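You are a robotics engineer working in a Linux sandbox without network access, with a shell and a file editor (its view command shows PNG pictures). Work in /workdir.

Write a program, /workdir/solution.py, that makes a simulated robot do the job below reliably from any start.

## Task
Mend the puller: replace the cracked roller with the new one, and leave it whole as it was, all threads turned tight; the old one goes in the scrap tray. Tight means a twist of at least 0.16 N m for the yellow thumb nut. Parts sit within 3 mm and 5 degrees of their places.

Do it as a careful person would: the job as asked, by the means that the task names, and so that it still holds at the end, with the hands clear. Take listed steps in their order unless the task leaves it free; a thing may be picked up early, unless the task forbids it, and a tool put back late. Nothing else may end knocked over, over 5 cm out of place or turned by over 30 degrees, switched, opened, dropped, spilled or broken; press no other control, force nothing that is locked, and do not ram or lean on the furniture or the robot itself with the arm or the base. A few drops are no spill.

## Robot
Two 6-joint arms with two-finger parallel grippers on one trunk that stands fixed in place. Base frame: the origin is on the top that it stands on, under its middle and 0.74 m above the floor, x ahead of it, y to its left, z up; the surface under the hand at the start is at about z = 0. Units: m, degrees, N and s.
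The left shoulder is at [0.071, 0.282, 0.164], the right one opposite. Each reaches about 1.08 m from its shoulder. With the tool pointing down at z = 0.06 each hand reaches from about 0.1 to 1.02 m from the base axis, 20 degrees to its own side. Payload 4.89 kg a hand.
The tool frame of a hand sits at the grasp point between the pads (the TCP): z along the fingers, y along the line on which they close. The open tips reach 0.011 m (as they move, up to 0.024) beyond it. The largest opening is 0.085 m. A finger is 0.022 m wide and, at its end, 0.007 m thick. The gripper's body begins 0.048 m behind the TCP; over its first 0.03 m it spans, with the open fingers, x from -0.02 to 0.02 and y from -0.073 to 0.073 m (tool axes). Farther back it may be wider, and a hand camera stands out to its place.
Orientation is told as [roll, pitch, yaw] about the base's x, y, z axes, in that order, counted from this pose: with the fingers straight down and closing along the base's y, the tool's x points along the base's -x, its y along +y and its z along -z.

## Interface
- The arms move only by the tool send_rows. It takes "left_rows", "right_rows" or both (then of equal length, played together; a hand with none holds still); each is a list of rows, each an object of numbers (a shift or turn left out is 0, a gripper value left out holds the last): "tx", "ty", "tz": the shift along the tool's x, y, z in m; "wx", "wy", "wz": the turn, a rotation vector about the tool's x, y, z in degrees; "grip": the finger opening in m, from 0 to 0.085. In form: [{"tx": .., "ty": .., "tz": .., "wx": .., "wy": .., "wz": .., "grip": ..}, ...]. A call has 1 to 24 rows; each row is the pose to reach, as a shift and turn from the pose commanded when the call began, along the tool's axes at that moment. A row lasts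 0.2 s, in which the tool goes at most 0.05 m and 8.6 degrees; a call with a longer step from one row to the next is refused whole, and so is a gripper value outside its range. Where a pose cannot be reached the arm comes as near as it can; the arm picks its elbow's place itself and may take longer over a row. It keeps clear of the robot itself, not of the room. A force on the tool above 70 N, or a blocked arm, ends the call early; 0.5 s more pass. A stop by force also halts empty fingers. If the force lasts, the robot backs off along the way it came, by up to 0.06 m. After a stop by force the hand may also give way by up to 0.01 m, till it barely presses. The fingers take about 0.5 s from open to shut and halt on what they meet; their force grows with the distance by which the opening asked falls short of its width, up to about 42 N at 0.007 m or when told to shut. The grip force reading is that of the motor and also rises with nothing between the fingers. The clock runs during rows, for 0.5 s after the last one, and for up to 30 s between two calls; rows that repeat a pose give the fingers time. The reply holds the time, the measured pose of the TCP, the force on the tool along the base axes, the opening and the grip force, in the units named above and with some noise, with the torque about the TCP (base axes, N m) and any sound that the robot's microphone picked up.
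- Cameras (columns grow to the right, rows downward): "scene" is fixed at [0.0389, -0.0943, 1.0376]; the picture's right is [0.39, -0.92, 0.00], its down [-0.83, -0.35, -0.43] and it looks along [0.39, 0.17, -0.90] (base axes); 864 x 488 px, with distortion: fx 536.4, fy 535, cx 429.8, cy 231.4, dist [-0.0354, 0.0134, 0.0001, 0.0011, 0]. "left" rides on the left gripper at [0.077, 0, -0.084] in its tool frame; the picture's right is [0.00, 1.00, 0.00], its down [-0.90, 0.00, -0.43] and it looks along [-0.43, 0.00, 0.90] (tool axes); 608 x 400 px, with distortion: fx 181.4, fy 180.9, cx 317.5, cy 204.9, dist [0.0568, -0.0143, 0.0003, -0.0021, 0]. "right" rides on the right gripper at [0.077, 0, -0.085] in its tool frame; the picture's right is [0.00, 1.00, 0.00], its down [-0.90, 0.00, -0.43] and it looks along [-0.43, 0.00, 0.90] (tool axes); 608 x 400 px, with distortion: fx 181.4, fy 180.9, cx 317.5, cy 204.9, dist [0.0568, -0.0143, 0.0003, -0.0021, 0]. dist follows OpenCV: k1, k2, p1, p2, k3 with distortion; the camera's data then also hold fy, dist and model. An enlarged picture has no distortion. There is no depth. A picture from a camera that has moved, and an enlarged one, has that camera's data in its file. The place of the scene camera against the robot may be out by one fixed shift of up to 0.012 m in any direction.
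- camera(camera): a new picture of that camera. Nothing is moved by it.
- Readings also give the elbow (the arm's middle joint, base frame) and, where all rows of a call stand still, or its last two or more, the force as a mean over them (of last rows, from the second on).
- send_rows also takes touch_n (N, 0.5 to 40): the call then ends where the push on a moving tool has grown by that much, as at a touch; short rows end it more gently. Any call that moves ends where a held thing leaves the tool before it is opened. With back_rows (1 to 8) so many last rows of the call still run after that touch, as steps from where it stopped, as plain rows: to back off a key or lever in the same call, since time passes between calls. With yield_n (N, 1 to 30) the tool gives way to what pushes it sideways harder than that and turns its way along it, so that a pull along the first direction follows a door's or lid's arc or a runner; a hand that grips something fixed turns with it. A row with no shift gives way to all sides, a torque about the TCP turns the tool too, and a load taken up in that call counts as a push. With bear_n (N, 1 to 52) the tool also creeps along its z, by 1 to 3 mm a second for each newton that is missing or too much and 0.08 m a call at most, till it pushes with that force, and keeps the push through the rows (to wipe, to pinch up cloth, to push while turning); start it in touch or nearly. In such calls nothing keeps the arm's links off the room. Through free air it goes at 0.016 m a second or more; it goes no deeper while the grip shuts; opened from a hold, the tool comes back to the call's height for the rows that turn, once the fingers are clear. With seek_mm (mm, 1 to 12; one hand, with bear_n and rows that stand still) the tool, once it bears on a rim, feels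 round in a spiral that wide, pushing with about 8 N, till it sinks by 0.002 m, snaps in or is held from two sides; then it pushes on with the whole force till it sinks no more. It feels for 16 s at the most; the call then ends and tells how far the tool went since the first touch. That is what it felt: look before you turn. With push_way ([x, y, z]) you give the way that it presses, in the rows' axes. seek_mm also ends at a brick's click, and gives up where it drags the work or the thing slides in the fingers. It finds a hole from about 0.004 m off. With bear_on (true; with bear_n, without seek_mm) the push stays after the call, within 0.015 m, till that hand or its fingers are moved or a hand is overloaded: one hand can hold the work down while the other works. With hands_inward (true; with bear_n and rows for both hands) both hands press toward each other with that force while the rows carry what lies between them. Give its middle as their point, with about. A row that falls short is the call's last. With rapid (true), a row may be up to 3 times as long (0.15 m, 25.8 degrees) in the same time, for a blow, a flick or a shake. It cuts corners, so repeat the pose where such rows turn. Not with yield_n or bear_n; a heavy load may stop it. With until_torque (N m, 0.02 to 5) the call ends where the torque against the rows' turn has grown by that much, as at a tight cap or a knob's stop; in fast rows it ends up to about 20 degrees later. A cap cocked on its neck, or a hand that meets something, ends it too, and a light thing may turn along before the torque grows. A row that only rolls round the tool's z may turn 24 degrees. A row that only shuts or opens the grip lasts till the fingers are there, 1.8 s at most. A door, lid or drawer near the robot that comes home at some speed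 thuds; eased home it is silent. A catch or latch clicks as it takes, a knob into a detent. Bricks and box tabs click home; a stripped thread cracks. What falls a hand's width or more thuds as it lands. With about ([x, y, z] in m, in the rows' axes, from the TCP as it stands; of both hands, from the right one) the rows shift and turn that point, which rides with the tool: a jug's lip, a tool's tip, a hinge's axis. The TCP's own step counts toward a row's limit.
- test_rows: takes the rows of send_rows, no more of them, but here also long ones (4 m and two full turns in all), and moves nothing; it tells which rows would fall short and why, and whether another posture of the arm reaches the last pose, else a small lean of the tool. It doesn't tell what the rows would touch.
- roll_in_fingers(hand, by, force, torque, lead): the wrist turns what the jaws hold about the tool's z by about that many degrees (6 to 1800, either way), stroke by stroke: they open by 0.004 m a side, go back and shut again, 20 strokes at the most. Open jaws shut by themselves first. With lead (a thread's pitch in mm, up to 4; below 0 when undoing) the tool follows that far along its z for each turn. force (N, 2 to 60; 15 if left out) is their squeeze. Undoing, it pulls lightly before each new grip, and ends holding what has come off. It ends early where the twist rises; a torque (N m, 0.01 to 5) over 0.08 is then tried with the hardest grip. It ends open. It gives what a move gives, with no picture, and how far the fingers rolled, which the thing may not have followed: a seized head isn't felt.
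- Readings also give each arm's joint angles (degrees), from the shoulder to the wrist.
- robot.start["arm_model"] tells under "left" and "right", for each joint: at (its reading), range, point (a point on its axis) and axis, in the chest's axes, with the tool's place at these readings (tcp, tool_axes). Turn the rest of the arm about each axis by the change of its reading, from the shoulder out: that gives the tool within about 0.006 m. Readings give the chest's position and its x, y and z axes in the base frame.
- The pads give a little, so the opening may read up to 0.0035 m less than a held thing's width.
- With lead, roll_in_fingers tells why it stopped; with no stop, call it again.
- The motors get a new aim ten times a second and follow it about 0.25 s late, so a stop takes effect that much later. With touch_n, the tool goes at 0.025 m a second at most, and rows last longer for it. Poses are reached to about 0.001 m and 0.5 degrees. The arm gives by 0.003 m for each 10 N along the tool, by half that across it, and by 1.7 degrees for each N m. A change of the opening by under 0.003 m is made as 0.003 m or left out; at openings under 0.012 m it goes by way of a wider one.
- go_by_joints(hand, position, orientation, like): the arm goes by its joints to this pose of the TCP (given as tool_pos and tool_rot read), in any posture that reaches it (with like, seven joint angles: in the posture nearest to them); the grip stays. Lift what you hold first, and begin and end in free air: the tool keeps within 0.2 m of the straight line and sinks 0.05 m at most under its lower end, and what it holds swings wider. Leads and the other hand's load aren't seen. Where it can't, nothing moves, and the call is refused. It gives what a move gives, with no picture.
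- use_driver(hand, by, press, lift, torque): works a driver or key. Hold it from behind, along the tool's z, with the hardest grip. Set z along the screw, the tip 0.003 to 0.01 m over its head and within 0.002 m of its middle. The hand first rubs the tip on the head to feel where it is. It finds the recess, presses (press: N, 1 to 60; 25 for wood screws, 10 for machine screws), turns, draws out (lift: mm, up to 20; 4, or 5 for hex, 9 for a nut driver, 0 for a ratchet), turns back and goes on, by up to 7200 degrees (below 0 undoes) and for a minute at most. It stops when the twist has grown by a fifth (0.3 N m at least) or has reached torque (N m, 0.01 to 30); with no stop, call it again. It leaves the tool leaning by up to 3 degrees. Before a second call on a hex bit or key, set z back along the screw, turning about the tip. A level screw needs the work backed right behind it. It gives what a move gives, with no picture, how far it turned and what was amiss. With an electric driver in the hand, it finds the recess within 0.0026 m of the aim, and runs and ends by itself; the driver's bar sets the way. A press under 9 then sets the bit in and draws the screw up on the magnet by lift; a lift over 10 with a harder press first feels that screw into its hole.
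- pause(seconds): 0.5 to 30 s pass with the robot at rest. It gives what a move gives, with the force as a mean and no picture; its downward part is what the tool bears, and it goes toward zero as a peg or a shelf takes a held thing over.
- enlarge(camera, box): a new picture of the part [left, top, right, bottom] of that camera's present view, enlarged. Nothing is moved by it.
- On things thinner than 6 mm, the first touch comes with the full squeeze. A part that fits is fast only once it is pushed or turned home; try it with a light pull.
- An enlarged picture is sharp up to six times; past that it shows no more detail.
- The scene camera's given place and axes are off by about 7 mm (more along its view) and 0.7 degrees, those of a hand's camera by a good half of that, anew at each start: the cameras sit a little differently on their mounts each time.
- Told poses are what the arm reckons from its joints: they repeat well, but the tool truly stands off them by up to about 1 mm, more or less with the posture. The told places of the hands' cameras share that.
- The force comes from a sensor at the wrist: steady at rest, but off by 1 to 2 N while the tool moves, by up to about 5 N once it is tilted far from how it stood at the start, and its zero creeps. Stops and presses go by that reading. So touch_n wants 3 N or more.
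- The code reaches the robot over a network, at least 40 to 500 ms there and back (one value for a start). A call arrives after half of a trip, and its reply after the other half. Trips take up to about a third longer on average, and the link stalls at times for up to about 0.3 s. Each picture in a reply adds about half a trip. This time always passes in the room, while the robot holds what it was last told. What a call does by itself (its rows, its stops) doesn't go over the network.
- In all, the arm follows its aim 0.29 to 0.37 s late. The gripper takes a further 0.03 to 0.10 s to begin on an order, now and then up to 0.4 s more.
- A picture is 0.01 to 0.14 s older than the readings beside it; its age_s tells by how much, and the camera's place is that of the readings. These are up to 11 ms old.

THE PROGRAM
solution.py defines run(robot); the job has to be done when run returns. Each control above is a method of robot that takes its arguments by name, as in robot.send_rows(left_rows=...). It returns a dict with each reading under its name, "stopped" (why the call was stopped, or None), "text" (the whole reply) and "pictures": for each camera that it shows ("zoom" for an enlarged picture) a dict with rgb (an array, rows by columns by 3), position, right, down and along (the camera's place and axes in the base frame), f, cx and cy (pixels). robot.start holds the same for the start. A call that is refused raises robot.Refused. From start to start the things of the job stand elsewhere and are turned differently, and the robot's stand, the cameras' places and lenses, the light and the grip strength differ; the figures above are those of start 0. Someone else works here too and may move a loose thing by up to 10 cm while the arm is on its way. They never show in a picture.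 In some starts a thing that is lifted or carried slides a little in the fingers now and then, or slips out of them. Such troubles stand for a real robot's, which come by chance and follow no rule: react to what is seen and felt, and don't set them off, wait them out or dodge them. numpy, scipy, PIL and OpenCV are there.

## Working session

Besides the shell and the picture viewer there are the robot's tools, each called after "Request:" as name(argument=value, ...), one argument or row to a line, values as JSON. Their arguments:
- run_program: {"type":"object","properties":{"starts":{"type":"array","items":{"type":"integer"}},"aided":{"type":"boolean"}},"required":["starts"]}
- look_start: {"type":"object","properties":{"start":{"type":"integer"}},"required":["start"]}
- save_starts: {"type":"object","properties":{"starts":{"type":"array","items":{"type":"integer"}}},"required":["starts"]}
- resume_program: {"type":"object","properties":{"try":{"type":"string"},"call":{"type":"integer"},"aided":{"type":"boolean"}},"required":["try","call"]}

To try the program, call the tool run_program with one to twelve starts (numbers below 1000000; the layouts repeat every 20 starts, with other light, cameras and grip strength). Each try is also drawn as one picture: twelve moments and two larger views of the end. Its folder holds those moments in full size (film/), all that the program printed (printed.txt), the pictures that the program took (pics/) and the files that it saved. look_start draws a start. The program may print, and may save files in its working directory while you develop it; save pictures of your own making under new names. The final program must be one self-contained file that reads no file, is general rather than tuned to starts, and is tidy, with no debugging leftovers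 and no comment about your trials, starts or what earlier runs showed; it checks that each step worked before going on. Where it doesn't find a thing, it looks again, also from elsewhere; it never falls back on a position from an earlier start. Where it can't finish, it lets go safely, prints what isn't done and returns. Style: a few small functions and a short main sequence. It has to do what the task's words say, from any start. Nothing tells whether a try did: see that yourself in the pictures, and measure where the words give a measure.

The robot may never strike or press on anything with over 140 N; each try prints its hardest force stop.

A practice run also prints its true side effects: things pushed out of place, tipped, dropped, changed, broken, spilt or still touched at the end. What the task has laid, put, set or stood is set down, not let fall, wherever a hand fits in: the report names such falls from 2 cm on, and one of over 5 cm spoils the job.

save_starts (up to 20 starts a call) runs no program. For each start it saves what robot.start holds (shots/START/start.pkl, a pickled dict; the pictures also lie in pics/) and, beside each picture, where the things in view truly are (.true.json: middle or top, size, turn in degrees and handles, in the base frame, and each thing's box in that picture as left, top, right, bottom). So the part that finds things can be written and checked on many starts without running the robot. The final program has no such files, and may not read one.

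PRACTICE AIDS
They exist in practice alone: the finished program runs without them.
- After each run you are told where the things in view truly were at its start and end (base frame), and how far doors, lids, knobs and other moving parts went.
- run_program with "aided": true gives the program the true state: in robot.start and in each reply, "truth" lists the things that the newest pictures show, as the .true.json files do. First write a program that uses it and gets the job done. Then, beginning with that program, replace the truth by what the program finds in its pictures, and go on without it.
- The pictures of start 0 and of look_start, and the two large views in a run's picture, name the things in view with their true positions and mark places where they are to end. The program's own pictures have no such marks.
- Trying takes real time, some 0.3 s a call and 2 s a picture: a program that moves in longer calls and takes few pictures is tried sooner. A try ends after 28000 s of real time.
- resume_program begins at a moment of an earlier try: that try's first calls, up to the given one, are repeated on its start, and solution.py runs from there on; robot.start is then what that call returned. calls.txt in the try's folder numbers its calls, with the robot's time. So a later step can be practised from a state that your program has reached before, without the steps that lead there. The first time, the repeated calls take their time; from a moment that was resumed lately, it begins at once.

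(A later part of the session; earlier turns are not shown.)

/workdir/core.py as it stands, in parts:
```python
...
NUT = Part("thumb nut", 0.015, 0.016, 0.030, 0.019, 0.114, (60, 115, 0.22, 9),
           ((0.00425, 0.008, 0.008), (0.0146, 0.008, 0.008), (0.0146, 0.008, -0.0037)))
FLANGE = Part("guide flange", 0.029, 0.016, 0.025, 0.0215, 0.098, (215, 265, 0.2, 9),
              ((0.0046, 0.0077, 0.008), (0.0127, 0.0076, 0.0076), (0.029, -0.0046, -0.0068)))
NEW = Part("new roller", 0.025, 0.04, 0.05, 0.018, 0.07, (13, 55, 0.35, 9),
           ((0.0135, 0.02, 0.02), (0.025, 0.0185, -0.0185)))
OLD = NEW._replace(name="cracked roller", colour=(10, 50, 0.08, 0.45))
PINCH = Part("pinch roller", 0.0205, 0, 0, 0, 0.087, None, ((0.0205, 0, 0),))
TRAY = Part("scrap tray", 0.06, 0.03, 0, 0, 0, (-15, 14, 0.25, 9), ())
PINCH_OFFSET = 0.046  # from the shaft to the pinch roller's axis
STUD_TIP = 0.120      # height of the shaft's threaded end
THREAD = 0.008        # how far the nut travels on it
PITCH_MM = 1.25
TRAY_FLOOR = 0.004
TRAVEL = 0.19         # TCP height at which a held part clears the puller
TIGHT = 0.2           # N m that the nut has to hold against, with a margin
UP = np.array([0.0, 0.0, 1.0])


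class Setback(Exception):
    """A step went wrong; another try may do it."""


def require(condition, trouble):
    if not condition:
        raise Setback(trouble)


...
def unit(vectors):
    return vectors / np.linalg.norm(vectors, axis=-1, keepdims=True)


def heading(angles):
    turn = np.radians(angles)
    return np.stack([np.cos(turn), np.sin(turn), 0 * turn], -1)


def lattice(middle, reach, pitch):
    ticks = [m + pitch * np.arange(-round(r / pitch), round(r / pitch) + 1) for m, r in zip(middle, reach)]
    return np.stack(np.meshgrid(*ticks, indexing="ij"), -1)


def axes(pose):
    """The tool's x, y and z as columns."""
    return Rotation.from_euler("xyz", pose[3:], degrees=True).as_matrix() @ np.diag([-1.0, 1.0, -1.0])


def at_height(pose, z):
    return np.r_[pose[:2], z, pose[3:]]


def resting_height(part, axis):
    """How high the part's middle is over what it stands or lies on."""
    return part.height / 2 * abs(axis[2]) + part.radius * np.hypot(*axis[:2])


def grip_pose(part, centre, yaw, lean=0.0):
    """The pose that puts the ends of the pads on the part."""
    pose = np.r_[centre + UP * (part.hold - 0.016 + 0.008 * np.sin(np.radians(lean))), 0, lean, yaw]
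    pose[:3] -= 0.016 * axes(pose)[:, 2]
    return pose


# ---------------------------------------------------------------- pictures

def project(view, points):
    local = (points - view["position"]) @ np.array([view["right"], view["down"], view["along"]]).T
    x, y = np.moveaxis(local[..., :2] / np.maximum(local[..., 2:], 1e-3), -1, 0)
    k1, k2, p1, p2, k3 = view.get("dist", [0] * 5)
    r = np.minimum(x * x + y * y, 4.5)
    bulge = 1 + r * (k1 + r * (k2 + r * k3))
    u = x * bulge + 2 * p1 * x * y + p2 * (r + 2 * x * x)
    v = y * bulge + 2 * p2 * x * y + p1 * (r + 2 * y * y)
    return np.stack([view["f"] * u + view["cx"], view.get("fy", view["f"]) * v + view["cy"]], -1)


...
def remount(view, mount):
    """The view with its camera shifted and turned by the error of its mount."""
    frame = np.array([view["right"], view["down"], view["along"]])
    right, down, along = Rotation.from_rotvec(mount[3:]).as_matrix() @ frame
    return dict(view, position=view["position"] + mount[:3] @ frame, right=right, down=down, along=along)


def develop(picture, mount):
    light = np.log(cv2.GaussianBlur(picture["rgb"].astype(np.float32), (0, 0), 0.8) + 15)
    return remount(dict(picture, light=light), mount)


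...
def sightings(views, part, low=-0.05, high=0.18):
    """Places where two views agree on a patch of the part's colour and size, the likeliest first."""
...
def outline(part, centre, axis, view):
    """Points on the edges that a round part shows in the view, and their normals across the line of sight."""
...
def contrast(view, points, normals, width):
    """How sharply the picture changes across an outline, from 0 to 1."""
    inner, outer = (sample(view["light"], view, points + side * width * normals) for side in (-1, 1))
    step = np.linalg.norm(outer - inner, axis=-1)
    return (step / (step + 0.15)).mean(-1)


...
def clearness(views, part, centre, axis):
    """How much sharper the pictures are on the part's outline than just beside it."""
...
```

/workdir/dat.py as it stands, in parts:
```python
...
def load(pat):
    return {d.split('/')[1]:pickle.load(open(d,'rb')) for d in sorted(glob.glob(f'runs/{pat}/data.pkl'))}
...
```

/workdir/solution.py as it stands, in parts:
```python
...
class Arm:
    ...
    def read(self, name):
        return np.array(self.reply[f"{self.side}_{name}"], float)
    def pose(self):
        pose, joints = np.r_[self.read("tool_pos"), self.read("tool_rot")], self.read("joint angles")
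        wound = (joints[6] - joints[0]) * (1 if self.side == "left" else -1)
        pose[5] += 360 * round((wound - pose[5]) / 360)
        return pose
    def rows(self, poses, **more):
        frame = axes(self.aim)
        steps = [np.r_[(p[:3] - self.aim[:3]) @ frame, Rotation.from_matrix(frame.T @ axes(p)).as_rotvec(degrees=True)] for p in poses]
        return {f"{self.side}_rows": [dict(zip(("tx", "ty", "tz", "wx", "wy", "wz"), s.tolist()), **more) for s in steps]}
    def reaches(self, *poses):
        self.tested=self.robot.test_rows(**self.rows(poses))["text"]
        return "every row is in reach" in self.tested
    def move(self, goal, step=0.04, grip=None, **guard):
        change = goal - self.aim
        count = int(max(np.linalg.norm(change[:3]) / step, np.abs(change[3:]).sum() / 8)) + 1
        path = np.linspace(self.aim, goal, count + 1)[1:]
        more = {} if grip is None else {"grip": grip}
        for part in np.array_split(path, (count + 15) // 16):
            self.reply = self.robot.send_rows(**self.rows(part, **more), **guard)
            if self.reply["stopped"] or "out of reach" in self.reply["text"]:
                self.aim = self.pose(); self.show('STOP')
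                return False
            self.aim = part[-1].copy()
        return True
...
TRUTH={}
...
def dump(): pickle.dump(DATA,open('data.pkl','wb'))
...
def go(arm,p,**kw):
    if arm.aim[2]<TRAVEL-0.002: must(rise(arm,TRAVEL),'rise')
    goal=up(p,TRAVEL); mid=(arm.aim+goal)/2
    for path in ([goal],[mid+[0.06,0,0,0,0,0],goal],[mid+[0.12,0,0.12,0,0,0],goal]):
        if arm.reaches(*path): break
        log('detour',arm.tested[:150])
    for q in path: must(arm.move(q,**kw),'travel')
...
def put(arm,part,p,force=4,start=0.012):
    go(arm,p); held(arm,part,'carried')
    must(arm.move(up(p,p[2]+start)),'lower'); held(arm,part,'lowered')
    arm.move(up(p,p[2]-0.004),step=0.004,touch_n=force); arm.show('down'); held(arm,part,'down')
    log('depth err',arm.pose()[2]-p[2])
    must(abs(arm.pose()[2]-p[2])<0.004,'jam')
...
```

```bash
cd /workdir && cat >> core.py <<'EOF'


def find_mount(views, seen, height):
    """The nut's place and the error of the camera's mount that make all the views of the nut agree."""
    def misfit(unknown):
        nut = np.r_[unknown[:2], height]
        misses = [(project(remount(view, unknown[2:]), nut) - project(view, point))
                  * np.linalg.norm(point - view["position"]) / view["f"] for view, point in zip(views, seen)]
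        return np.r_[np.ravel(misses) / 0.00015, unknown[2:5] / 0.004, unknown[5:] / 0.007]

    start = np.r_[np.mean(seen, 0)[:2], np.zeros(6)]
    answer = optimize.least_squares(misfit, start, loss="soft_l1", x_scale=0.001)
    require(np.abs(answer.fun).mean() < 2, "the views of the nut don't agree")
    return answer.x[:2], answer.x[2:]


def pinch_bearing(views, shaft):
    """The direction in which the pinch roller stands beside the shaft."""
    def match(bearing):
        centre = np.r_[shaft, PINCH.seat] + PINCH_OFFSET * heading(bearing)
        return sum(contrast(view, *outline(PINCH, centre, UP, view), 0.0012) for view in views)

    return max(range(-180, 180, 3), key=match)


# ---------------------------------------------------------------- an arm

class Arm:
    """One arm with its camera, and what it has learnt in its own reckoning."""

    def __init__(self, robot, side):
        self.robot, self.side, self.reply = robot, side, robot.start
        mirror = np.array([1, 1, 1, 1, 1, 1] if side == "left" else [1, -1, 1, 1, 1, -1])
        self.lookouts, self.rest = mirror * LOOKOUTS, mirror * REST
        self.aim = self.pose()
        self.mount = np.zeros(6)
        self.shaft = self.bearing = self.views = self.clutter = None
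        self.load = self.load_centre = self.load_axis = None  # the held part and how it lies in the tool's frame
        self.places = {}                                      # where parts were last known to be

    def read(self, name):
        return np.array(self.reply[f"{self.side}_{name}"], float)

    def pose(self):
        pose, joints = np.r_[self.read("tool_pos"), self.read("tool_rot")], self.read("joint angles")
        wound = (joints[6] - joints[0]) * (1 if self.side == "left" else -1)
        pose[5] += 360 * round((wound - pose[5]) / 360)
        return pose

    def note(self, reply):
        """Keep a reply's readings and notice a part that has left the fingers."""
        self.reply = reply
        if self.load and (self.read("opening") < 0.015 or "left the tool" in reply["text"]):
            lost, self.load, self.aim = self.load, None, self.pose()
            raise Setback(f"the {lost.name} slipped out of the fingers")

    def rows(self, poses, **grip):
        frame = axes(self.aim)
        turns = [Rotation.from_matrix(frame.T @ axes(pose)).as_rotvec(degrees=True) for pose in poses]
        rows = np.c_[(poses[:, :3] - self.aim[:3]) @ frame, turns].tolist()
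        return {f"{self.side}_rows": [dict(zip(("tx", "ty", "tz", "wx", "wy", "wz"), row), **grip) for row in rows]}

    def move(self, goal, step=0.04, touch_n=None, **grip):
        """Go straight to a pose. With touch_n, stop at a touch and tell whether there was one."""
        change = goal - self.aim
        count = int(max(np.linalg.norm(change[:3]) / step, np.abs(change[3:]).sum() / 8)) + 1
        guard = {"touch_n": touch_n} if touch_n else {}
        for leg in np.array_split(np.linspace(self.aim, goal, count + 1)[1:], (count + 19) // 20):
            self.note(self.robot.send_rows(**self.rows(leg, **grip), **guard))
            if self.reply["stopped"] or "out of reach" in self.reply["text"]:
                self.aim = self.pose()
                require(touch_n and self.reply["stopped"], f"the {self.side} arm was held up")
                return True
            self.aim = leg[-1]
        return False

    def lower(self, z, touch_n, step=0.004):
        return self.move(at_height(self.aim, z), step, touch_n)

    def grip(self, opening):
        self.move(self.aim, grip=opening)

    def settle(self, goal):
        """Reach a pose more exactly than the joints' friction allows in one go."""
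        lead = np.zeros(6)
        for attempt in range(8):
            if attempt:
                self.move(goal + lead + np.r_[0.002 * heading(130.0 * attempt), 0, 0, 0])
            self.move(goal + lead)
            miss = (goal - self.pose())[:2]
            if np.linalg.norm(miss) < 0.00025:
                break
            lead[:2] += 0.4 * miss

    def route(self, goal):
        """The corners of a way up, across and down to a pose, or None if it is out of reach."""
        up, over = (at_height(pose, max(pose[2], TRAVEL)) for pose in (self.aim, goal))
        for corners in ([up, over, goal], [up, self.lookouts[0, 0], over, goal]):
            path = np.concatenate([np.linspace(a, b, 6)[1:] for a, b in zip([self.aim] + corners, corners)])
            if "every row is in reach" in self.robot.test_rows(**self.rows(path))["text"]:
                return corners

    def travel(self, goal):
        corners = self.route(goal)
        require(corners, f"the {self.side} arm finds no way")
        for corner in corners:
            if not np.allclose(corner, self.aim):
                self.move(corner, step=0.015 if self.load and self.aim[2] < TRAVEL else 0.04)

    def park(self):
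        if not np.allclose(self.aim, self.rest):
            self.travel(at_height(self.lookouts[0, 0], self.rest[2]))
            self.move(self.rest)

    def roll(self, **how):
        """Turn the nut stroke by stroke until that stops by itself; gives the reason."""
        for _ in range(6):
            self.note(self.robot.roll_in_fingers(hand=self.side, force=32, **how))
            self.aim = self.pose()
            if self.reply["stopped"]:
                return self.reply["stopped"]
        raise Setback("the nut turns without end")

    def look(self, point=None, size=0.045):
        """The hand camera's view, enlarged round a point if one is given."""
        self.note(self.robot.pause(seconds=0.5))
        view = develop(self.robot.camera(camera=self.side)["pictures"][self.side], self.mount)
        if point is None:
            return view
        limits = np.array(view["rgb"].shape[1::-1]) - 1
        half = np.clip(view["f"] * size / abs((point - view["position"]) @ view["along"]), 33, limits[1] / 2)
        middle = np.clip(project(view, point), half, limits - half)
        box = [int(edge) for edge in (*(middle - half), *(middle + half))]
        return develop(self.robot.enlarge(camera=self.side, box=box)["pictures"]["zoom"], self.mount)

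    def look_from(self, pose, *target):
        self.travel(pose)
        return self.look(*target)

    def seat(self, part):
        return np.r_[self.shaft, part.seat]

    def carrying(self, centre, yaw, lean):
        """The pose that brings the middle of the held part to a point."""
        pose = np.r_[centre, 0, lean, yaw]
        pose[:3] -= axes(pose) @ self.load_centre
        return pose

    def upright_lean(self):
        """The lean of the hand at which the held part stands upright."""
        return np.degrees(np.arctan2(self.load_axis[0], -self.load_axis[2]))

    def release(self):
        part, self.load = self.load, None
        self.places[part] = self.aim[:3] + axes(self.aim) @ self.load_centre
        self.grip(part.width + 0.016)


# ---------------------------------------------------------------- finding things

def glimpses(arm, part):
    """Look over the top, if need be also from elsewhere; yields places that may hold the part, with close views."""
    for poses in arm.lookouts:
        arm.views = [arm.look_from(pose) for pose in poses]
        arm.clutter = clutter(arm.views)
        expected = [arm.places.pop(part)] if part in arm.places else []
        for guess in expected + sightings(arm.views, part):
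            yield guess, [arm.look_from(pose, guess) for pose in poses[::-1]]
    raise Setback(f"the {part.name} isn't to be seen")


def locate(arm, part):
    """The middle and the axis of a part, standing or toppled."""
    for guess, views in glimpses(arm, part):
        found = fit(views, part, guess, (0.012, 0.012, 0.014), DIRECTIONS, tilt=0.2)
        if found:
            return found


def find_puller(arm):
    """Look at the nut from several sides, to learn both the shaft's place and the camera's mount."""
    arm.mount, reach = np.zeros(6), (0.016, 0.016, 0.01)
    nut = next(np.r_[guess[:2], NUT.seat] for guess, views in glimpses(arm, NUT)
               if abs(guess[2] - NUT.seat) < 0.025 and fit(views[:1], NUT, guess, reach))
    views, seen = [], []
    for yaw, z, aside in ((-90, 0.24, 0), (-90, 0.16, 0), (0, 0.16, 0), (0, 0.19, 0.05), (0, 0.19, -0.05),
                          (90, 0.24, 0), (90, 0.16, 0)):
        pose = np.array([nut[0], nut[1] + aside, z, 0, 0, yaw])
        if arm.route(pose):
            view = arm.look_from(pose, nut, 0.07)
            found = fit([view], NUT, nut, reach)
            if found:
                views.append(view)
                seen.append(found[0] + UP * NUT.height / 2)
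    require(len(views) >= 5, "too few views of the nut")
    arm.shaft, arm.mount = find_mount(views, seen, NUT.seat + NUT.height / 2)
    arm.bearing = pinch_bearing([remount(view, arm.mount) for view in views], arm.shaft)
    arm.places = {part: arm.seat(part) for part in (NUT, FLANGE, OLD)}


def off_seat(arm, part):
    """How far a part on the shaft seems to be from its seat, sideways."""
    found = fit([arm.look(arm.seat(part))], part, arm.seat(part), (0.004, 0.004, 0))
    require(found, f"the {part.name} isn't on its seat")
    return found[0] - arm.seat(part)


def find_tray(views):
    seen = sightings(views, TRAY, 0.02, 0.02)
    require(seen, "the scrap tray isn't to be seen")
    return np.r_[seen[0][:2], TRAY_FLOOR]


# ---------------------------------------------------------------- handling parts

def choose(arm, part, centre, poses):
    """Of the poses within reach, the one that leaves the hand the most room and leans it least."""
    others = cKDTree(arm.clutter[np.linalg.norm(arm.clutter - centre[:2], axis=1) > part.radius + 0.02])
    hand = HAND + np.outer([1, -1, 0, 0, 0, 0, 0], [0, part.width / 2, 0, 0])

    def merit(pose):
        balls = pose[:3] + hand[:, :3] @ axes(pose).T
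        room = others.query(balls[:, :2])[0] + 0.3 * (balls[:, 2] - 0.03) - hand[:, 3]
        return min(room.min(), 0.025) - 0.001 * pose[4] - 2e-5 * abs(pose[5] - arm.aim[5])

    for pose in sorted(poses, key=merit, reverse=True):
        if arm.route(at_height(pose, pose[2] - 0.006)):
            return pose
    raise Setback(f"no pose for the {part.name} is in reach")


def either_way(yaw):
    """The yaws at which the fingers close across a direction."""
    return [turned for turned in yaw + np.arange(-360, 361, 180) if abs(turned) <= 155]


def pick(arm, part):
    """Find the part and take hold of it; the nut is unscrewed if it is on the shaft."""
    arm.grip(part.width + 0.02)
    centre, axis = locate(arm, part)
    on_shaft, toppled = np.linalg.norm(centre[:2] - arm.shaft) < 0.006, np.hypot(*axis[:2])
    yaws = either_way(arm.bearing) if on_shaft else YAWS
    if toppled > 0.15:
        yaws = either_way(np.degrees(np.arctan2(axis[1], axis[0])))
    grasped = centre - 0.007 * toppled * UP
    pose = choose(arm, part, centre, [grip_pose(part, grasped, yaw, lean) for yaw, lean in product(yaws, (0, 15, 30))])
    arm.travel(at_height(pose, TRAVEL))
    require(not arm.lower(pose[2] + 0.04, 10), f"something is in the way over the {part.name}")
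    found = fit([arm.look(centre)], part, centre, (0.006, 0.006, 0), [axis])
    require(found, f"the {part.name} is no longer where it was")
    arm.move(arm.aim + np.r_[found[0] - centre, 0, 0, 0])
    require(not arm.lower(pose[2], 10), f"something is in the way beside the {part.name}")
    if part is NUT and on_shaft:
        require("come off" in arm.roll(by=-1800, lead=-PITCH_MM), "the nut didn't come off")
    arm.grip(0)
    require(abs(arm.read("opening") - part.width) < 0.004, f"the fingers missed the {part.name}")
    arm.load, arm.load_centre, arm.load_axis = part, (centre - pose[:3]) @ axes(pose), axis @ axes(pose)


def gauge(arm):
    """See how the held part really lies in the fingers."""
    frame = axes(arm.aim)
    centre = arm.aim[:3] + frame @ arm.load_centre
    swung = Rotation.from_rotvec(np.outer([0, -10, 10, -20, 20], frame[:, 1]), degrees=True)
    found = fit([arm.look(centre)], arm.load, centre, (0.008, 0.008, 0.01), swung.apply(frame @ arm.load_axis), 0.1)
    require(found, f"the {arm.load.name} has shifted in the fingers")
    pose = arm.pose()
    arm.load_centre, arm.load_axis = (found[0] - pose[:3]) @ axes(pose), found[1] @ axes(pose)


def lay(arm, spot):
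    """Set the held part down on a spot, as upright as the hand can bring it."""
    part, poses = arm.load, []
    for yaw, lean in product(YAWS, np.clip(arm.upright_lean() + np.array([0, 15]), 0, 60)):
        axis = axes(np.r_[spot, 0, lean, yaw]) @ arm.load_axis
        poses.append(arm.carrying(spot + UP * resting_height(part, axis), yaw, lean))
    pose = choose(arm, part, spot, poses)
    arm.travel(at_height(pose, TRAVEL))
    arm.move(at_height(pose, pose[2] + 0.06))
    touched = arm.lower(pose[2] - 0.012, 4)
    require(touched and arm.aim[2] < pose[2] + 0.012, f"the {part.name} found no footing")
    arm.release()


def set_aside(arm):
    """Stand the held part on a clear spot near the puller."""
    spots = lattice(np.r_[arm.shaft, 0], (0.2, 0.2, 0), 0.02).reshape(-1, 3)
    room = np.minimum(cKDTree(arm.clutter).query(spots[:, :2])[0], 0.06)
    spots = spots[np.argsort(0.15 * np.linalg.norm(spots[:, :2] - arm.shaft, axis=1) - room)]
    for spot in spots[:80]:
        if all(arm.route(np.r_[spot[:2], 0.015, 0, 0, yaw]) for yaw in (-90, 0)):
            try:
                return lay(arm, spot)
            finally:
                arm.clutter = np.r_[arm.clutter, [spot[:2]]]
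    raise Setback("no clear spot is in reach")


def scrap(arm):
    """Set the held roller down in the tray and see that it is there."""
    tray = find_tray(arm.views)
    lean = np.clip(arm.upright_lean(), 0, 60)
    arm.travel(choose(arm, OLD, tray, [np.r_[tray[:2], TRAVEL, 0, lean + more, yaw] for yaw in YAWS for more in (0, 15)]))
    lay(arm, find_tray([arm.look()]))
    centre, _ = locate(arm, OLD)
    arm.places[OLD] = centre
    require(np.linalg.norm(centre - find_tray(arm.views)) < 0.055, "the cracked roller isn't in the tray")


def thread_on(arm):
    """Lower the held part over the shaft, feeling for the hexagon's flats or for the thread's start."""
    part = arm.load
    seat = arm.seat(part) + UP * (THREAD if part is NUT else 0)
    for step in (gauge, None):
        lean = arm.upright_lean()
        require(-10 < lean < 35, f"the {part.name} lies askew in the fingers")
        pose = choose(arm, part, seat, [arm.carrying(seat, yaw, lean) for yaw in either_way(arm.bearing)])
        arm.travel(at_height(pose, TRAVEL))
        if step:
            step(arm)
    if part is NEW:
        tries = [arm.carrying(seat, pose[5] + turn, lean) for turn in range(-30, 31, 4)]
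    else:
        tries = [pose + np.r_[0.0005 * k ** 0.5 * heading(137.0 * k), 0, 0, 0] for k in range(12)]
    arm.settle(at_height(tries[0], pose[2] - seat[2] + STUD_TIP + part.height / 2 + 0.004))
    for pose in tries:
        arm.move(at_height(pose, arm.aim[2]))
        arm.lower(pose[2] - 0.006, 4 if part is NUT else 10, step=0.003)
        if arm.aim[2] < pose[2] + 0.003:
            return arm.release()
        arm.move(at_height(arm.aim, arm.aim[2] + 0.003))
    raise Setback(f"the {part.name} won't go onto the shaft")


def transfer(arm, part, put):
    if arm.load:
        set_aside(arm)
    pick(arm, part)
    put(arm)


def fit_roller(arm):
    transfer(arm, NEW, thread_on)
    require(np.linalg.norm(off_seat(arm, NEW)) < 0.0015, "the new roller isn't down on its seat")


def centre_flange(arm):
    """Pinch the hub from two sides in turn until it stands true; the nut only draws tight on a centred flange."""
    lead, true_sides = np.zeros(3), 0
    arm.grip(FLANGE.width + 0.02)
    for yaw in (-90, 0) * 8:
        pose = grip_pose(FLANGE, arm.seat(FLANGE) + 0.002 * UP, yaw)
        across = axes(pose)[:, 1]
        arm.move(pose) if abs(arm.aim[2] - pose[2]) < 0.006 else arm.travel(pose)
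        miss = off_seat(arm, FLANGE) @ across
        if abs(miss) > 0.00025:
            arm.settle(pose + np.r_[lead, 0, 0, 0])
            arm.grip(0)
            arm.grip(FLANGE.width + 0.02)
            miss = off_seat(arm, FLANGE) @ across
            lead -= 0.6 * miss * across
            true_sides = 0
        true_sides += abs(miss) <= 0.00025
        if true_sides == 2:
            return


def fit_flange(arm):
    transfer(arm, FLANGE, thread_on)
    centre_flange(arm)


def wring(arm, turn, steps, enough):
    """Turn the gripped nut in small steps until it resists enough; gives the last resistance in N m."""
    for _ in range(steps):
        arm.move(arm.aim + [0, 0, 0, 0, 0, turn])
        resistance = -np.sign(turn) * arm.read("torque")[2]
        if resistance > enough:
            break
    return resistance


def fasten(arm):
    """Screw the nut down, try whether it holds, and leave it tight."""
    transfer(arm, NUT, thread_on)
    arm.settle(grip_pose(NUT, arm.seat(NUT) + UP * THREAD, arm.aim[5]))
    arm.roll(by=1800, lead=PITCH_MM, torque=0.25)
    arm.settle(grip_pose(NUT, arm.seat(NUT), 0))
    seated = np.linalg.norm(off_seat(arm, NUT)) < 0.001
    arm.grip(0)
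    wring(arm, -1.5, 30, 0.3)
    holds = wring(arm, 1.5, 3, np.inf) > TIGHT
    drawn = wring(arm, -1.5, 12, 0.3) > TIGHT
    arm.grip(NUT.width + 0.016)
    if not (seated and holds and drawn):
        transfer(arm, NUT, set_aside)
        centre_flange(arm)
        raise Setback("the nut didn't draw tight")


# ---------------------------------------------------------------- the job

def persist(robot, step, *arguments):
    """Try a step a few times; tells whether it got done."""
    for _ in range(5):
        try:
            step(*arguments)
            return True
        except (Setback, robot.Refused) as trouble:
            print(f"{step.__name__}: {trouble}")
    return False


def withdraw(arm):
    if arm.load:
        set_aside(arm)
    arm.park()


def run(robot):
    left, right = Arm(robot, "left"), Arm(robot, "right")
    steps = [("find the puller with the right hand", find_puller, right),
             ("find the puller with the left hand", find_puller, left),
             ("take off the nut", transfer, left, NUT, set_aside),
             ("take off the flange", transfer, left, FLANGE, set_aside),
             ("put the cracked roller in the tray", transfer, right, OLD, scrap),
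             ("fit the new roller", fit_roller, left),
             ("fit the flange", fit_flange, left),
             ("screw the nut tight", fasten, left)]
    while steps:
        _, step, arm, *arguments = steps[0]
        if not (persist(robot, withdraw, left if arm is right else right) and persist(robot, step, arm, *arguments)):
            print("Not done:", "; ".join(what for what, *_ in steps))
            break
        steps.pop(0)
    for arm in (left, right):
        persist(robot, withdraw, arm)
EOF
python - <<'EOF'
s=open('/workdir/core.py').read()
s=s.replace('''UP = np.array([0.0, 0.0, 1.0])
''','''UP = np.array([0.0, 0.0, 1.0])
YAWS = range(-150, 151, 15)
# Pairs of poses that overlook the top, and a pose out of the way; the right arm mirrors them.
LOOKOUTS = np.array([[[0.30, 0.22, 0.34, 0, 15, 0], [0.30, -0.05, 0.34, 0, 15, 0]],
                     [[0.25, 0.08, 0.33, 0, 0, -60], [0.42, 0.28, 0.35, 0, 0, -20]]])
REST = np.array([0.5, 0.29, 0.40, 0, 0, 0])
# Balls (x, y, z, radius) round the fingers, knuckles, camera, body and wrist, in the tool's frame.
HAND = np.array([[0, 0.02, 0.01, 0.008], [0, -0.02, 0.01, 0.008], [0, 0.06, -0.05, 0.015], [0, -0.06, -0.05, 0.015],
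                 [0.08, 0, -0.085, 0.03], [0, 0, -0.12, 0.045], [0, 0, -0.22, 0.06]])
''')
s=s.replace('''def lattice(''','''DIRECTIONS = [UP, *heading(np.arange(0, 180, 15))]


def lattice(''')
open('/workdir/core.py','w').write(s)
EOF
cat > tail.py <<'EOF'


# ======================= development harness =======================
import pickle, time, traceback
np.set_printoptions(precision=4,suppress=True,linewidth=250)
def log(*a):
    with open('log.txt','a') as f: print(*a,file=f)
DATA=[]; TRUTH={}; CLOCK=[0.0]
TNAME={'thumb nut':'yellow thumb nut'}
def truth_of(part):
    t=TRUTH.get(TNAME.get(part.name,part.name)); return t and (t['centre'],t['yaw'],t['tilt'])
class Spy:
    def __init__(s,r): s.r=r; s.start=r.start; s.Refused=r.Refused; s.n=0
    def __getattr__(s,name):
        def call(**kw):
            rep=getattr(s.r,name)(**kw); s.n+=1
            if 'time' in rep: CLOCK[0]=rep['time']
            for t in rep.get('truth',[]):
                if 'centre' in t:
                    old=TRUTH.get(t['name']); TRUTH[t['name']]=t
            if name in ('send_rows','roll_in_fingers','pause'):
                h=kw.get('hand') or ('right' if 'right_rows' in kw else 'left')
                extra=[x for x in rep['text'].split('\n') if x and not x.startswith(('left_','right_','time','chest','left joints','right joints','head pan','stopped'))]
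                if rep['stopped'] or name=='roll_in_fingers' or any('heard' in x or 'reach' in x for x in extra):
                    log(f'   #{s.n}',rep['time'],name,h,rep[h+'_tool_pos'],rep[h+'_tool_rot'],'op',rep[h+'_opening'],(rep['stopped'] or '')[:110].replace('the force on the tool changed by as much as was asked','TOUCH').split(';')[0],extra)
            return rep
        return call
def brief(x):
    if isinstance(x,Part): return x.name
    if isinstance(x,Arm): return x.side
    if callable(x): return x.__name__
    if isinstance(x,(list,tuple)) and len(x)>4: return f'<{len(x)}>'
    if isinstance(x,(list,tuple)): return '('+' '.join(brief(y) for y in x)+')'
    if isinstance(x,dict): return 'view'
    return str(x)
def spy(name,enter=False):
    f=globals()[name]
    def g(*a,**k):
        if enter: log(f'== #{SPY[0].n}',CLOCK[0],name,*[brief(x) for x in a])
        try: r=f(*a,**k)
        except Setback as e:
            if enter: log('!! ',name,e)
            raise
        if not enter: log('  ',name,*[brief(x) for x in a],'->',brief(r))
        return r
    g.__name__=name; globals()[name]=g
for n in ('find_puller','pick','lay','scrap','thread_on','centre_flange','fasten'): spy(n,True)
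for n in ('sightings','find_mount','pinch_bearing','choose','off_seat','wring'): spy(n)
def slim(v): return {k:(cv2.imencode('.jpg',x,[1,97])[1] if k=='rgb' else x) for k,x in v.items() if k!='light'}
_fit,_clutter,_gauge,_settle=fit,clutter,gauge,Arm.settle
def fit(views,part,guess,reach,directions=(UP,),tilt=0.0):
    t0=time.time(); r=_fit(views,part,guess,reach,directions,tilt)
    DATA.append(dict(kind='fit',views=[slim(v) for v in views],part=part.name,guess=guess,reach=reach,directions=np.array(directions),tilt=tilt,found=r,truth=truth_of(part),time=CLOCK[0]))
    if reach[0]<0.015: log('   fit',len(DATA)-1,part.name,len(views),'guess',guess,'->',r and (r[0],r[1].round(2),round(float(clearness(views,part,*r)),2)),truth_of(part) or '',round(time.time()-t0,1))
    return r
def clutter(views):
    DATA.append(dict(kind='survey',views=[slim(v) for v in views],truth=dict(TRUTH),time=CLOCK[0])); return _clutter(views)
def gauge(arm):
    a=arm.load_centre; _gauge(arm); log('   gauge',(arm.load_centre-a)*1000,'lean',round(arm.upright_lean(),1))
def settle(arm,goal):
    n=SPY[0].n; _settle(arm,goal); log('   settle',SPY[0].n-n,(goal-arm.pose())[:2]*1000)
Arm.settle=settle
SPY=[None]; _run=run
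def run(robot):
    SPY[0]=Spy(robot); t0=time.time()
    try: _run(SPY[0])
    except Exception as e: log(traceback.format_exc()); print('CRASH',repr(e))
    log('END',CLOCK[0],'calls',SPY[0].n,'real',round(time.time()-t0))
    pickle.dump(DATA,open('data.pkl','wb'))
EOF
cat core.py tail.py > solution.py && python -c "import solution" && wc -l core.py
```

```text
666 core.py
```

Request:
run_program(
  starts=[0,10,11],
  aided=true,
)

```text
start 0: the program ran to its end; ended at 428 s after 1767 calls; force stops 0; side effects: wp nut is still touched; picture: runs/045_start0/film.png
truly, at the start (base frame, m): new roller middle [0.343, 0.23, 0.02], turned 41.0 degrees; guide flange middle [0.3, 0.024, 0.098], turned -90.0 degrees; yellow thumb nut middle [0.3, 0.024, 0.114], turned -90.0 degrees; cracked roller middle [0.3, 0.024, 0.07], turned -90.0 degrees; scrap tray top [0.3, -0.27, 0.004], turned 90.0 degrees; leaflet middle [0.546, -0.043, 0.133], turned -93.0 degrees; thread cone middle [0.453, -0.4, 0.068], turned 3.0 degrees; scrap tray middle [0.3, -0.27, 0.015], turned -90.0 degrees
truly, at the end (base frame, m): new roller middle [0.343, 0.23, 0.02], turned 41.0 degrees; guide flange middle [0.3, 0.024, 0.098], turned -90.0 degrees; yellow thumb nut middle [0.3, 0.024, 0.127], turned -65.0 degrees; cracked roller middle [0.3, 0.024, 0.07], turned -90.0 degrees; scrap tray top [0.3, -0.27, 0.004], turned 90.0 degrees; leaflet middle [0.546, -0.043, 0.133], turned -93.0 degrees; scrap tray middle [0.3, -0.27, 0.015], turned -90.0 degrees; thread cone middle [0.453, -0.4, 0.068], turned 3.0 degrees
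transfer: no clear spot is in reach
transfer: no clear spot is in reach
transfer: no clear spot is in reach
transfer: no clear spot is in reach
transfer: no clear spot is in reach
Not done: take off the nut; take off the flange; put the cracked roller in the tray; fit the new roller; fit the flange; screw the nut tight
withdraw: no clear spot is in reach
withdraw: no clear spot is in reach
withdraw: no clear spot is in reach
withdraw: no clear spot is in reach
withdraw: no clear spot is in reach

start 10: the program ran to its end; ended at 1038 s after 1767 calls; force stops 0; side effects: wp nut is still touched; picture: runs/045_start10/film.png
truly, at the start (base frame, m): new roller middle [0.213, 0.344, 0.02], turned 154.0 degrees; guide flange middle [0.3, 0.074, 0.098], turned -90.0 degrees; yellow thumb nut middle [0.3, 0.074, 0.114], turned -90.0 degrees; cracked roller middle [0.3, 0.074, 0.07], turned -90.0 degrees; scrap tray top [0.3, -0.22, 0.004], turned 90.0 degrees; leaflet middle [0.545, -0.027, 0.133], turned -77.0 degrees; thread cone middle [0.453, -0.35, 0.068], turned 3.0 degrees
truly, at the end (base frame, m): new roller middle [0.213, 0.344, 0.02], turned 154.0 degrees; guide flange middle [0.3, 0.074, 0.098], turned -90.0 degrees; yellow thumb nut middle [0.3, 0.074, 0.128], turned -69.0 degrees; cracked roller middle [0.3, 0.074, 0.07], turned -90.0 degrees; scrap tray top [0.3, -0.22, 0.004], turned 90.0 degrees; leaflet middle [0.545, -0.027, 0.133], turned -77.0 degrees; scrap tray middle [0.3, -0.22, 0.015], turned -90.0 degrees; thread cone middle [0.453, -0.35, 0.068], turned 3.0 degrees
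transfer: no clear spot is in reach
transfer: no clear spot is in reach
transfer: no clear spot is in reach
transfer: no clear spot is in reach
transfer: no clear spot is in reach
Not done: take off the nut; take off the flange; put the cracked roller in the tray; fit the new roller; fit the flange; screw the nut tight
withdraw: no clear spot is in reach
withdraw: no clear spot is in reach
withdraw: no clear spot is in reach
withdraw: no clear spot is in reach
withdraw: no clear spot is in reach

start 11: the program ran to its end; ended at 565 s after 1767 calls; force stops 0; side effects: wp nut is still touched; picture: runs/045_start11/film.png
truly, at the start (base frame, m): new roller middle [0.05, 0.21, 0.02], turned -44.0 degrees; guide flange middle [0.2, -0.026, 0.098], turned -90.0 degrees; yellow thumb nut middle [0.2, -0.026, 0.114], turned -90.0 degrees; cracked roller middle [0.2, -0.026, 0.07], turned -90.0 degrees; scrap tray top [0.2, -0.32, 0.004], turned 90.0 degrees; leaflet middle [0.496, -0.183, 0.133], turned -90.0 degrees; thread cone middle [0.353, -0.45, 0.068], turned 3.0 degrees
truly, at the end (base frame, m): new roller middle [0.05, 0.21, 0.02], turned -44.0 degrees; guide flange middle [0.2, -0.026, 0.098], turned -90.0 degrees; yellow thumb nut middle [0.2, -0.026, 0.127], turned -84.0 degrees; cracked roller middle [0.2, -0.026, 0.07], turned -90.0 degrees; scrap tray top [0.2, -0.32, 0.004], turned 90.0 degrees; scrap tray middle [0.2, -0.32, 0.015], turned -90.0 degrees; leaflet middle [0.496, -0.183, 0.133], turned -90.0 degrees; thread cone middle [0.353, -0.45, 0.068], turned 3.0 degrees
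transfer: no clear spot is in reach
transfer: no clear spot is in reach
transfer: no clear spot is in reach
transfer: no clear spot is in reach
transfer: no clear spot is in reach
Not done: take off the nut; take off the flange; put the cracked roller in the tray; fit the new roller; fit the flange; screw the nut tight
withdraw: no clear spot is in reach
withdraw: no clear spot is in reach
withdraw: no clear spot is in reach
withdraw: no clear spot is in reach
withdraw: no clear spot is in reach
```

```bash
cd /workdir && cut -c1-300 runs/045_start0/log.txt; grep -m3 -n "test_rows" runs/045_start0/calls.txt | cut -c1-200; sed -n '130,135p' runs/045_start0/calls.txt | cut -c1-600
```

```text
== #3 5.6 find_puller right
   sightings (view view) thumb nut -> ([0.298 0.03  0.119])
   find_mount <7> <7> 0.122 -> ([0.3001 0.0246] [-0.0059 -0.0004 -0.0034  0.0037  0.0016 -0.0015])
   pinch_bearing <7> [0.3001 0.0246] -> -90
== #71 53.7 find_puller left
   sightings (view view) thumb nut -> ([0.298 0.024 0.119] [ 0.46  -0.162  0.041] [0.52  0.042 0.113])
   find_mount <7> <7> 0.122 -> ([0.3006 0.0244] [-0.0011  0.0036  0.0015 -0.0009 -0.0039  0.0034])
   pinch_bearing <7> [0.3006 0.0244] -> -90
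== #135 95.4 pick left thumb nut
   sightings (view view) thumb nut -> ([0.298 0.024 0.119])
   fit 19 thumb nut 2 guess [0.3006 0.0244 0.114 ] -> (array([0.3002, 0.0244, 0.1142]), array([ 0., -0.,  1.]), 0.5) ([0.3, 0.024, 0.114], -90.0, 0) 1.6
   choose left thumb nut [0.3002 0.0244 0.1142] <6> -> [  0.3002   0.0244   0.1332   0.       0.     -90.    ]
   fit 20 thumb nut 1 guess [0.3002 0.0244 0.1142] -> (array([0.3003, 0.0243, 0.1142]), array([ 0., -0.,  1.]), 0.53) ([0.3, 0.024, 0.114], -90.0, 0) 0.0
   #164 196.6 roll_in_fingers left [0.3, 0.0241, 0.1377] [-0.4, -0.8, 111.1] op 0.0447  ['fingers rolled: -921.0', 'strokes: 7']
   #165 258.3 roll_in_fingers left [0.3007, 0.0232, 0.1402] [1.0, -1.0, 111.2] op 0.0447  ['fingers rolled: -720.0', 'strokes: 5']
   #166 304.3 roll_in_fingers left [0.3003, 0.0236, 0.1473] [0.7, -0.5, 111.5] op 0.0299 it has come off its thread and is still held ['fingers rolled: -540.0', 'strokes: 4']
END 305.2 calls 1767 real 550
1:1 0.1 s test_rows
4:4 5.7 s test_rows
8:8 9.0 s test_rows
130 92.4 s test_rows
131 93.4 s send_rows
132 94.3 s send_rows
133 95.4 s pause
134 95.5 s camera
135 95.6 s enlarge
```

```bash
cd /workdir && cat core.py > solution.py && cat >> solution.py <<'EOF'

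def run(robot):
    arm=Arm(robot,'left'); print(arm.aim, arm.read('joint angles'))
    def t(corners,n=6):
        path = np.concatenate([np.linspace(a, b, n)[1:] for a, b in zip([arm.aim] + corners, corners)])
        print(corners[-1], robot.test_rows(**arm.rows(path))['text'][:500])
    up=at_height(arm.aim,0.19)
    t([up])
    for yaw in (0,-90,60):
        g=np.array([0.3,0.164,0.015,0,0,yaw]); t([up,at_height(g,0.19),g])
EOF
```

```text
(no output)
```

Request:
resume_program(
  try="runs/045_start0",
  call=167,
  aided=true,
)

```text
start 0: the program ran to its end; ended at 306 s after 4 calls; force stops 0; side effects: wp nut is still touched; picture: runs/046_start0/film.png
truly, at the start (base frame, m): new roller middle [0.343, 0.23, 0.02], turned 41.0 degrees; guide flange middle [0.3, 0.024, 0.098], turned -90.0 degrees; yellow thumb nut middle [0.3, 0.024, 0.114], turned -90.0 degrees; cracked roller middle [0.3, 0.024, 0.07], turned -90.0 degrees; scrap tray top [0.3, -0.27, 0.004], turned 90.0 degrees; leaflet middle [0.546, -0.043, 0.133], turned -93.0 degrees; thread cone middle [0.453, -0.4, 0.068], turned 3.0 degrees; scrap tray middle [0.3, -0.27, 0.015], turned -90.0 degrees
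truly, at the end (base frame, m): new roller middle [0.343, 0.23, 0.02], turned 41.0 degrees; guide flange middle [0.3, 0.024, 0.098], turned -90.0 degrees; yellow thumb nut middle [0.3, 0.024, 0.127], turned -66.0 degrees; cracked roller middle [0.3, 0.024, 0.07], turned -90.0 degrees; scrap tray top [0.3, -0.27, 0.004], turned 90.0 degrees; leaflet middle [0.546, -0.043, 0.133], turned -93.0 degrees; scrap tray middle [0.3, -0.27, 0.015], turned -90.0 degrees; thread cone middle [0.453, -0.4, 0.068], turned 3.0 degrees
[ 3.005e-01  2.360e-02  1.472e-01  7.000e-01 -5.000e-01  1.115e+02] [ 41.8   1.1   0.  119.3 119.6  89.7 153.3]
[ 3.005e-01  2.360e-02  1.900e-01  7.000e-01 -5.000e-01  1.115e+02] every row is in reach
[0.3   0.164 0.015 0.    0.    0.   ] every row is in reach
[ 3.00e-01  1.64e-01  1.50e-02  0.00e+00  0.00e+00 -9.00e+01] left hand would fall short: row 10, 11, 12, 13, 14, 15 (row 10: joint 6 at its end (1 is at the shoulder); short by 0.009 m and 120.0 degrees; another posture of the arm reaches the last pose)
[3.00e-01 1.64e-01 1.50e-02 0.00e+00 0.00e+00 6.00e+01] every row is in reach
```

```bash
cd /workdir && python - <<'EOF'
s=open('core.py').read()
s=s.replace('''        turns = [Rotation.from_matrix(frame.T @ axes(pose)).as_rotvec(degrees=True) for pose in poses]
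''','''        turns = Rotation.from_matrix([frame.T @ axes(pose) for pose in poses]).as_rotvec(degrees=True)
        past_half = turns[:, 2] * (poses[:, 5] - self.aim[5]) > 90 ** 2
        turns[past_half] -= 360 * unit(turns[past_half])
''')
open('core.py','w').write(s)
EOF
cat core.py tail.py > solution.py
```

```text
(no output)
```

Request:
run_program(
  starts=[0,10,11],
  aided=true,
)

```text
start 0: the program ran to its end; ended at 652 s after 490 calls; force stops 0; side effects: wp roller is still touched; picture: runs/047_start0/film.png
truly, at the start (base frame, m): new roller middle [0.343, 0.23, 0.02], turned 41.0 degrees; guide flange middle [0.3, 0.024, 0.098], turned -90.0 degrees; yellow thumb nut middle [0.3, 0.024, 0.114], turned -90.0 degrees; cracked roller middle [0.3, 0.024, 0.07], turned -90.0 degrees; scrap tray top [0.3, -0.27, 0.004], turned 90.0 degrees; leaflet middle [0.546, -0.043, 0.133], turned -93.0 degrees; thread cone middle [0.453, -0.4, 0.068], turned 3.0 degrees; scrap tray middle [0.3, -0.27, 0.015], turned -90.0 degrees
truly, at the end (base frame, m): new roller middle [0.496, 0.29, 0.383], turned -4.0 degrees; guide flange middle [0.201, 0.124, 0.008], turned -75.0 degrees; yellow thumb nut middle [0.18, 0.023, 0.008], turned -134.0 degrees; cracked roller middle [0.304, -0.283, 0.024], turned -45.0 degrees; scrap tray top [0.3, -0.27, 0.004], turned 90.0 degrees; thread cone middle [0.453, -0.4, 0.068], turned 3.0 degrees; leaflet middle [0.546, -0.043, 0.133], turned -93.0 degrees; scrap tray middle [0.3, -0.27, 0.015], turned -90.0 degrees
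fit_flange: something is in the way beside the guide flange
fit_flange: the guide flange is no longer where it was
fit_flange: the guide flange is no longer where it was
fit_flange: the guide flange is no longer where it was
fit_flange: the guide flange is no longer where it was
Not done: fit the flange; screw the nut tight

start 10: the program ran to its end; ended at 1146 s after 622 calls; force stops 0; side effects: none; picture: runs/047_start10/film.png
truly, at the start (base frame, m): new roller middle [0.213, 0.344, 0.02], turned 154.0 degrees; guide flange middle [0.3, 0.074, 0.098], turned -90.0 degrees; yellow thumb nut middle [0.3, 0.074, 0.114], turned -90.0 degrees; cracked roller middle [0.3, 0.074, 0.07], turned -90.0 degrees; scrap tray top [0.3, -0.22, 0.004], turned 90.0 degrees; leaflet middle [0.545, -0.027, 0.133], turned -77.0 degrees; thread cone middle [0.453, -0.35, 0.068], turned 3.0 degrees
truly, at the end (base frame, m): guide flange middle [0.3, 0.074, 0.095], turned 180.0 degrees; yellow thumb nut middle [0.3, 0.074, 0.114], turned -170.0 degrees; cracked roller middle [0.297, -0.235, 0.024], turned -30.0 degrees; scrap tray top [0.3, -0.22, 0.004], turned 90.0 degrees; thread cone middle [0.453, -0.35, 0.068], turned 3.0 degrees; leaflet middle [0.545, -0.027, 0.133], turned -77.0 degrees; scrap tray middle [0.3, -0.22, 0.015], turned -90.0 degrees
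fit_flange: the guide flange is no longer where it was
fit_flange: the left arm was held up
fasten: the thumb nut is no longer where it was

start 11: the program ran to its end; ended at 744 s after 608 calls; force stops 0; side effects: wp roller is still touched; picture: runs/047_start11/film.png
truly, at the start (base frame, m): new roller middle [0.05, 0.21, 0.02], turned -44.0 degrees; guide flange middle [0.2, -0.026, 0.098], turned -90.0 degrees; yellow thumb nut middle [0.2, -0.026, 0.114], turned -90.0 degrees; cracked roller middle [0.2, -0.026, 0.07], turned -90.0 degrees; scrap tray top [0.2, -0.32, 0.004], turned 90.0 degrees; leaflet middle [0.496, -0.183, 0.133], turned -90.0 degrees; thread cone middle [0.353, -0.45, 0.068], turned 3.0 degrees
truly, at the end (base frame, m): new roller middle [0.503, 0.288, 0.382], turned 105.0 degrees; guide flange middle [0.321, 0.053, 0.008], turned 150.0 degrees; yellow thumb nut middle [0.08, -0.087, 0.008], turned 168.0 degrees; cracked roller middle [0.204, -0.337, 0.024], turned -134.0 degrees; scrap tray top [0.2, -0.32, 0.004], turned 90.0 degrees; leaflet middle [0.496, -0.183, 0.133], turned -90.0 degrees; thread cone middle [0.353, -0.45, 0.068], turned 3.0 degrees
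fit_flange: the guide flange is no longer where it was
fit_flange: the guide flange is no longer where it was
fit_flange: the guide flange is no longer where it was
fit_flange: the guide flange is no longer where it was
fit_flange: the guide flange is no longer where it was
Not done: fit the flange; screw the nut tight
```

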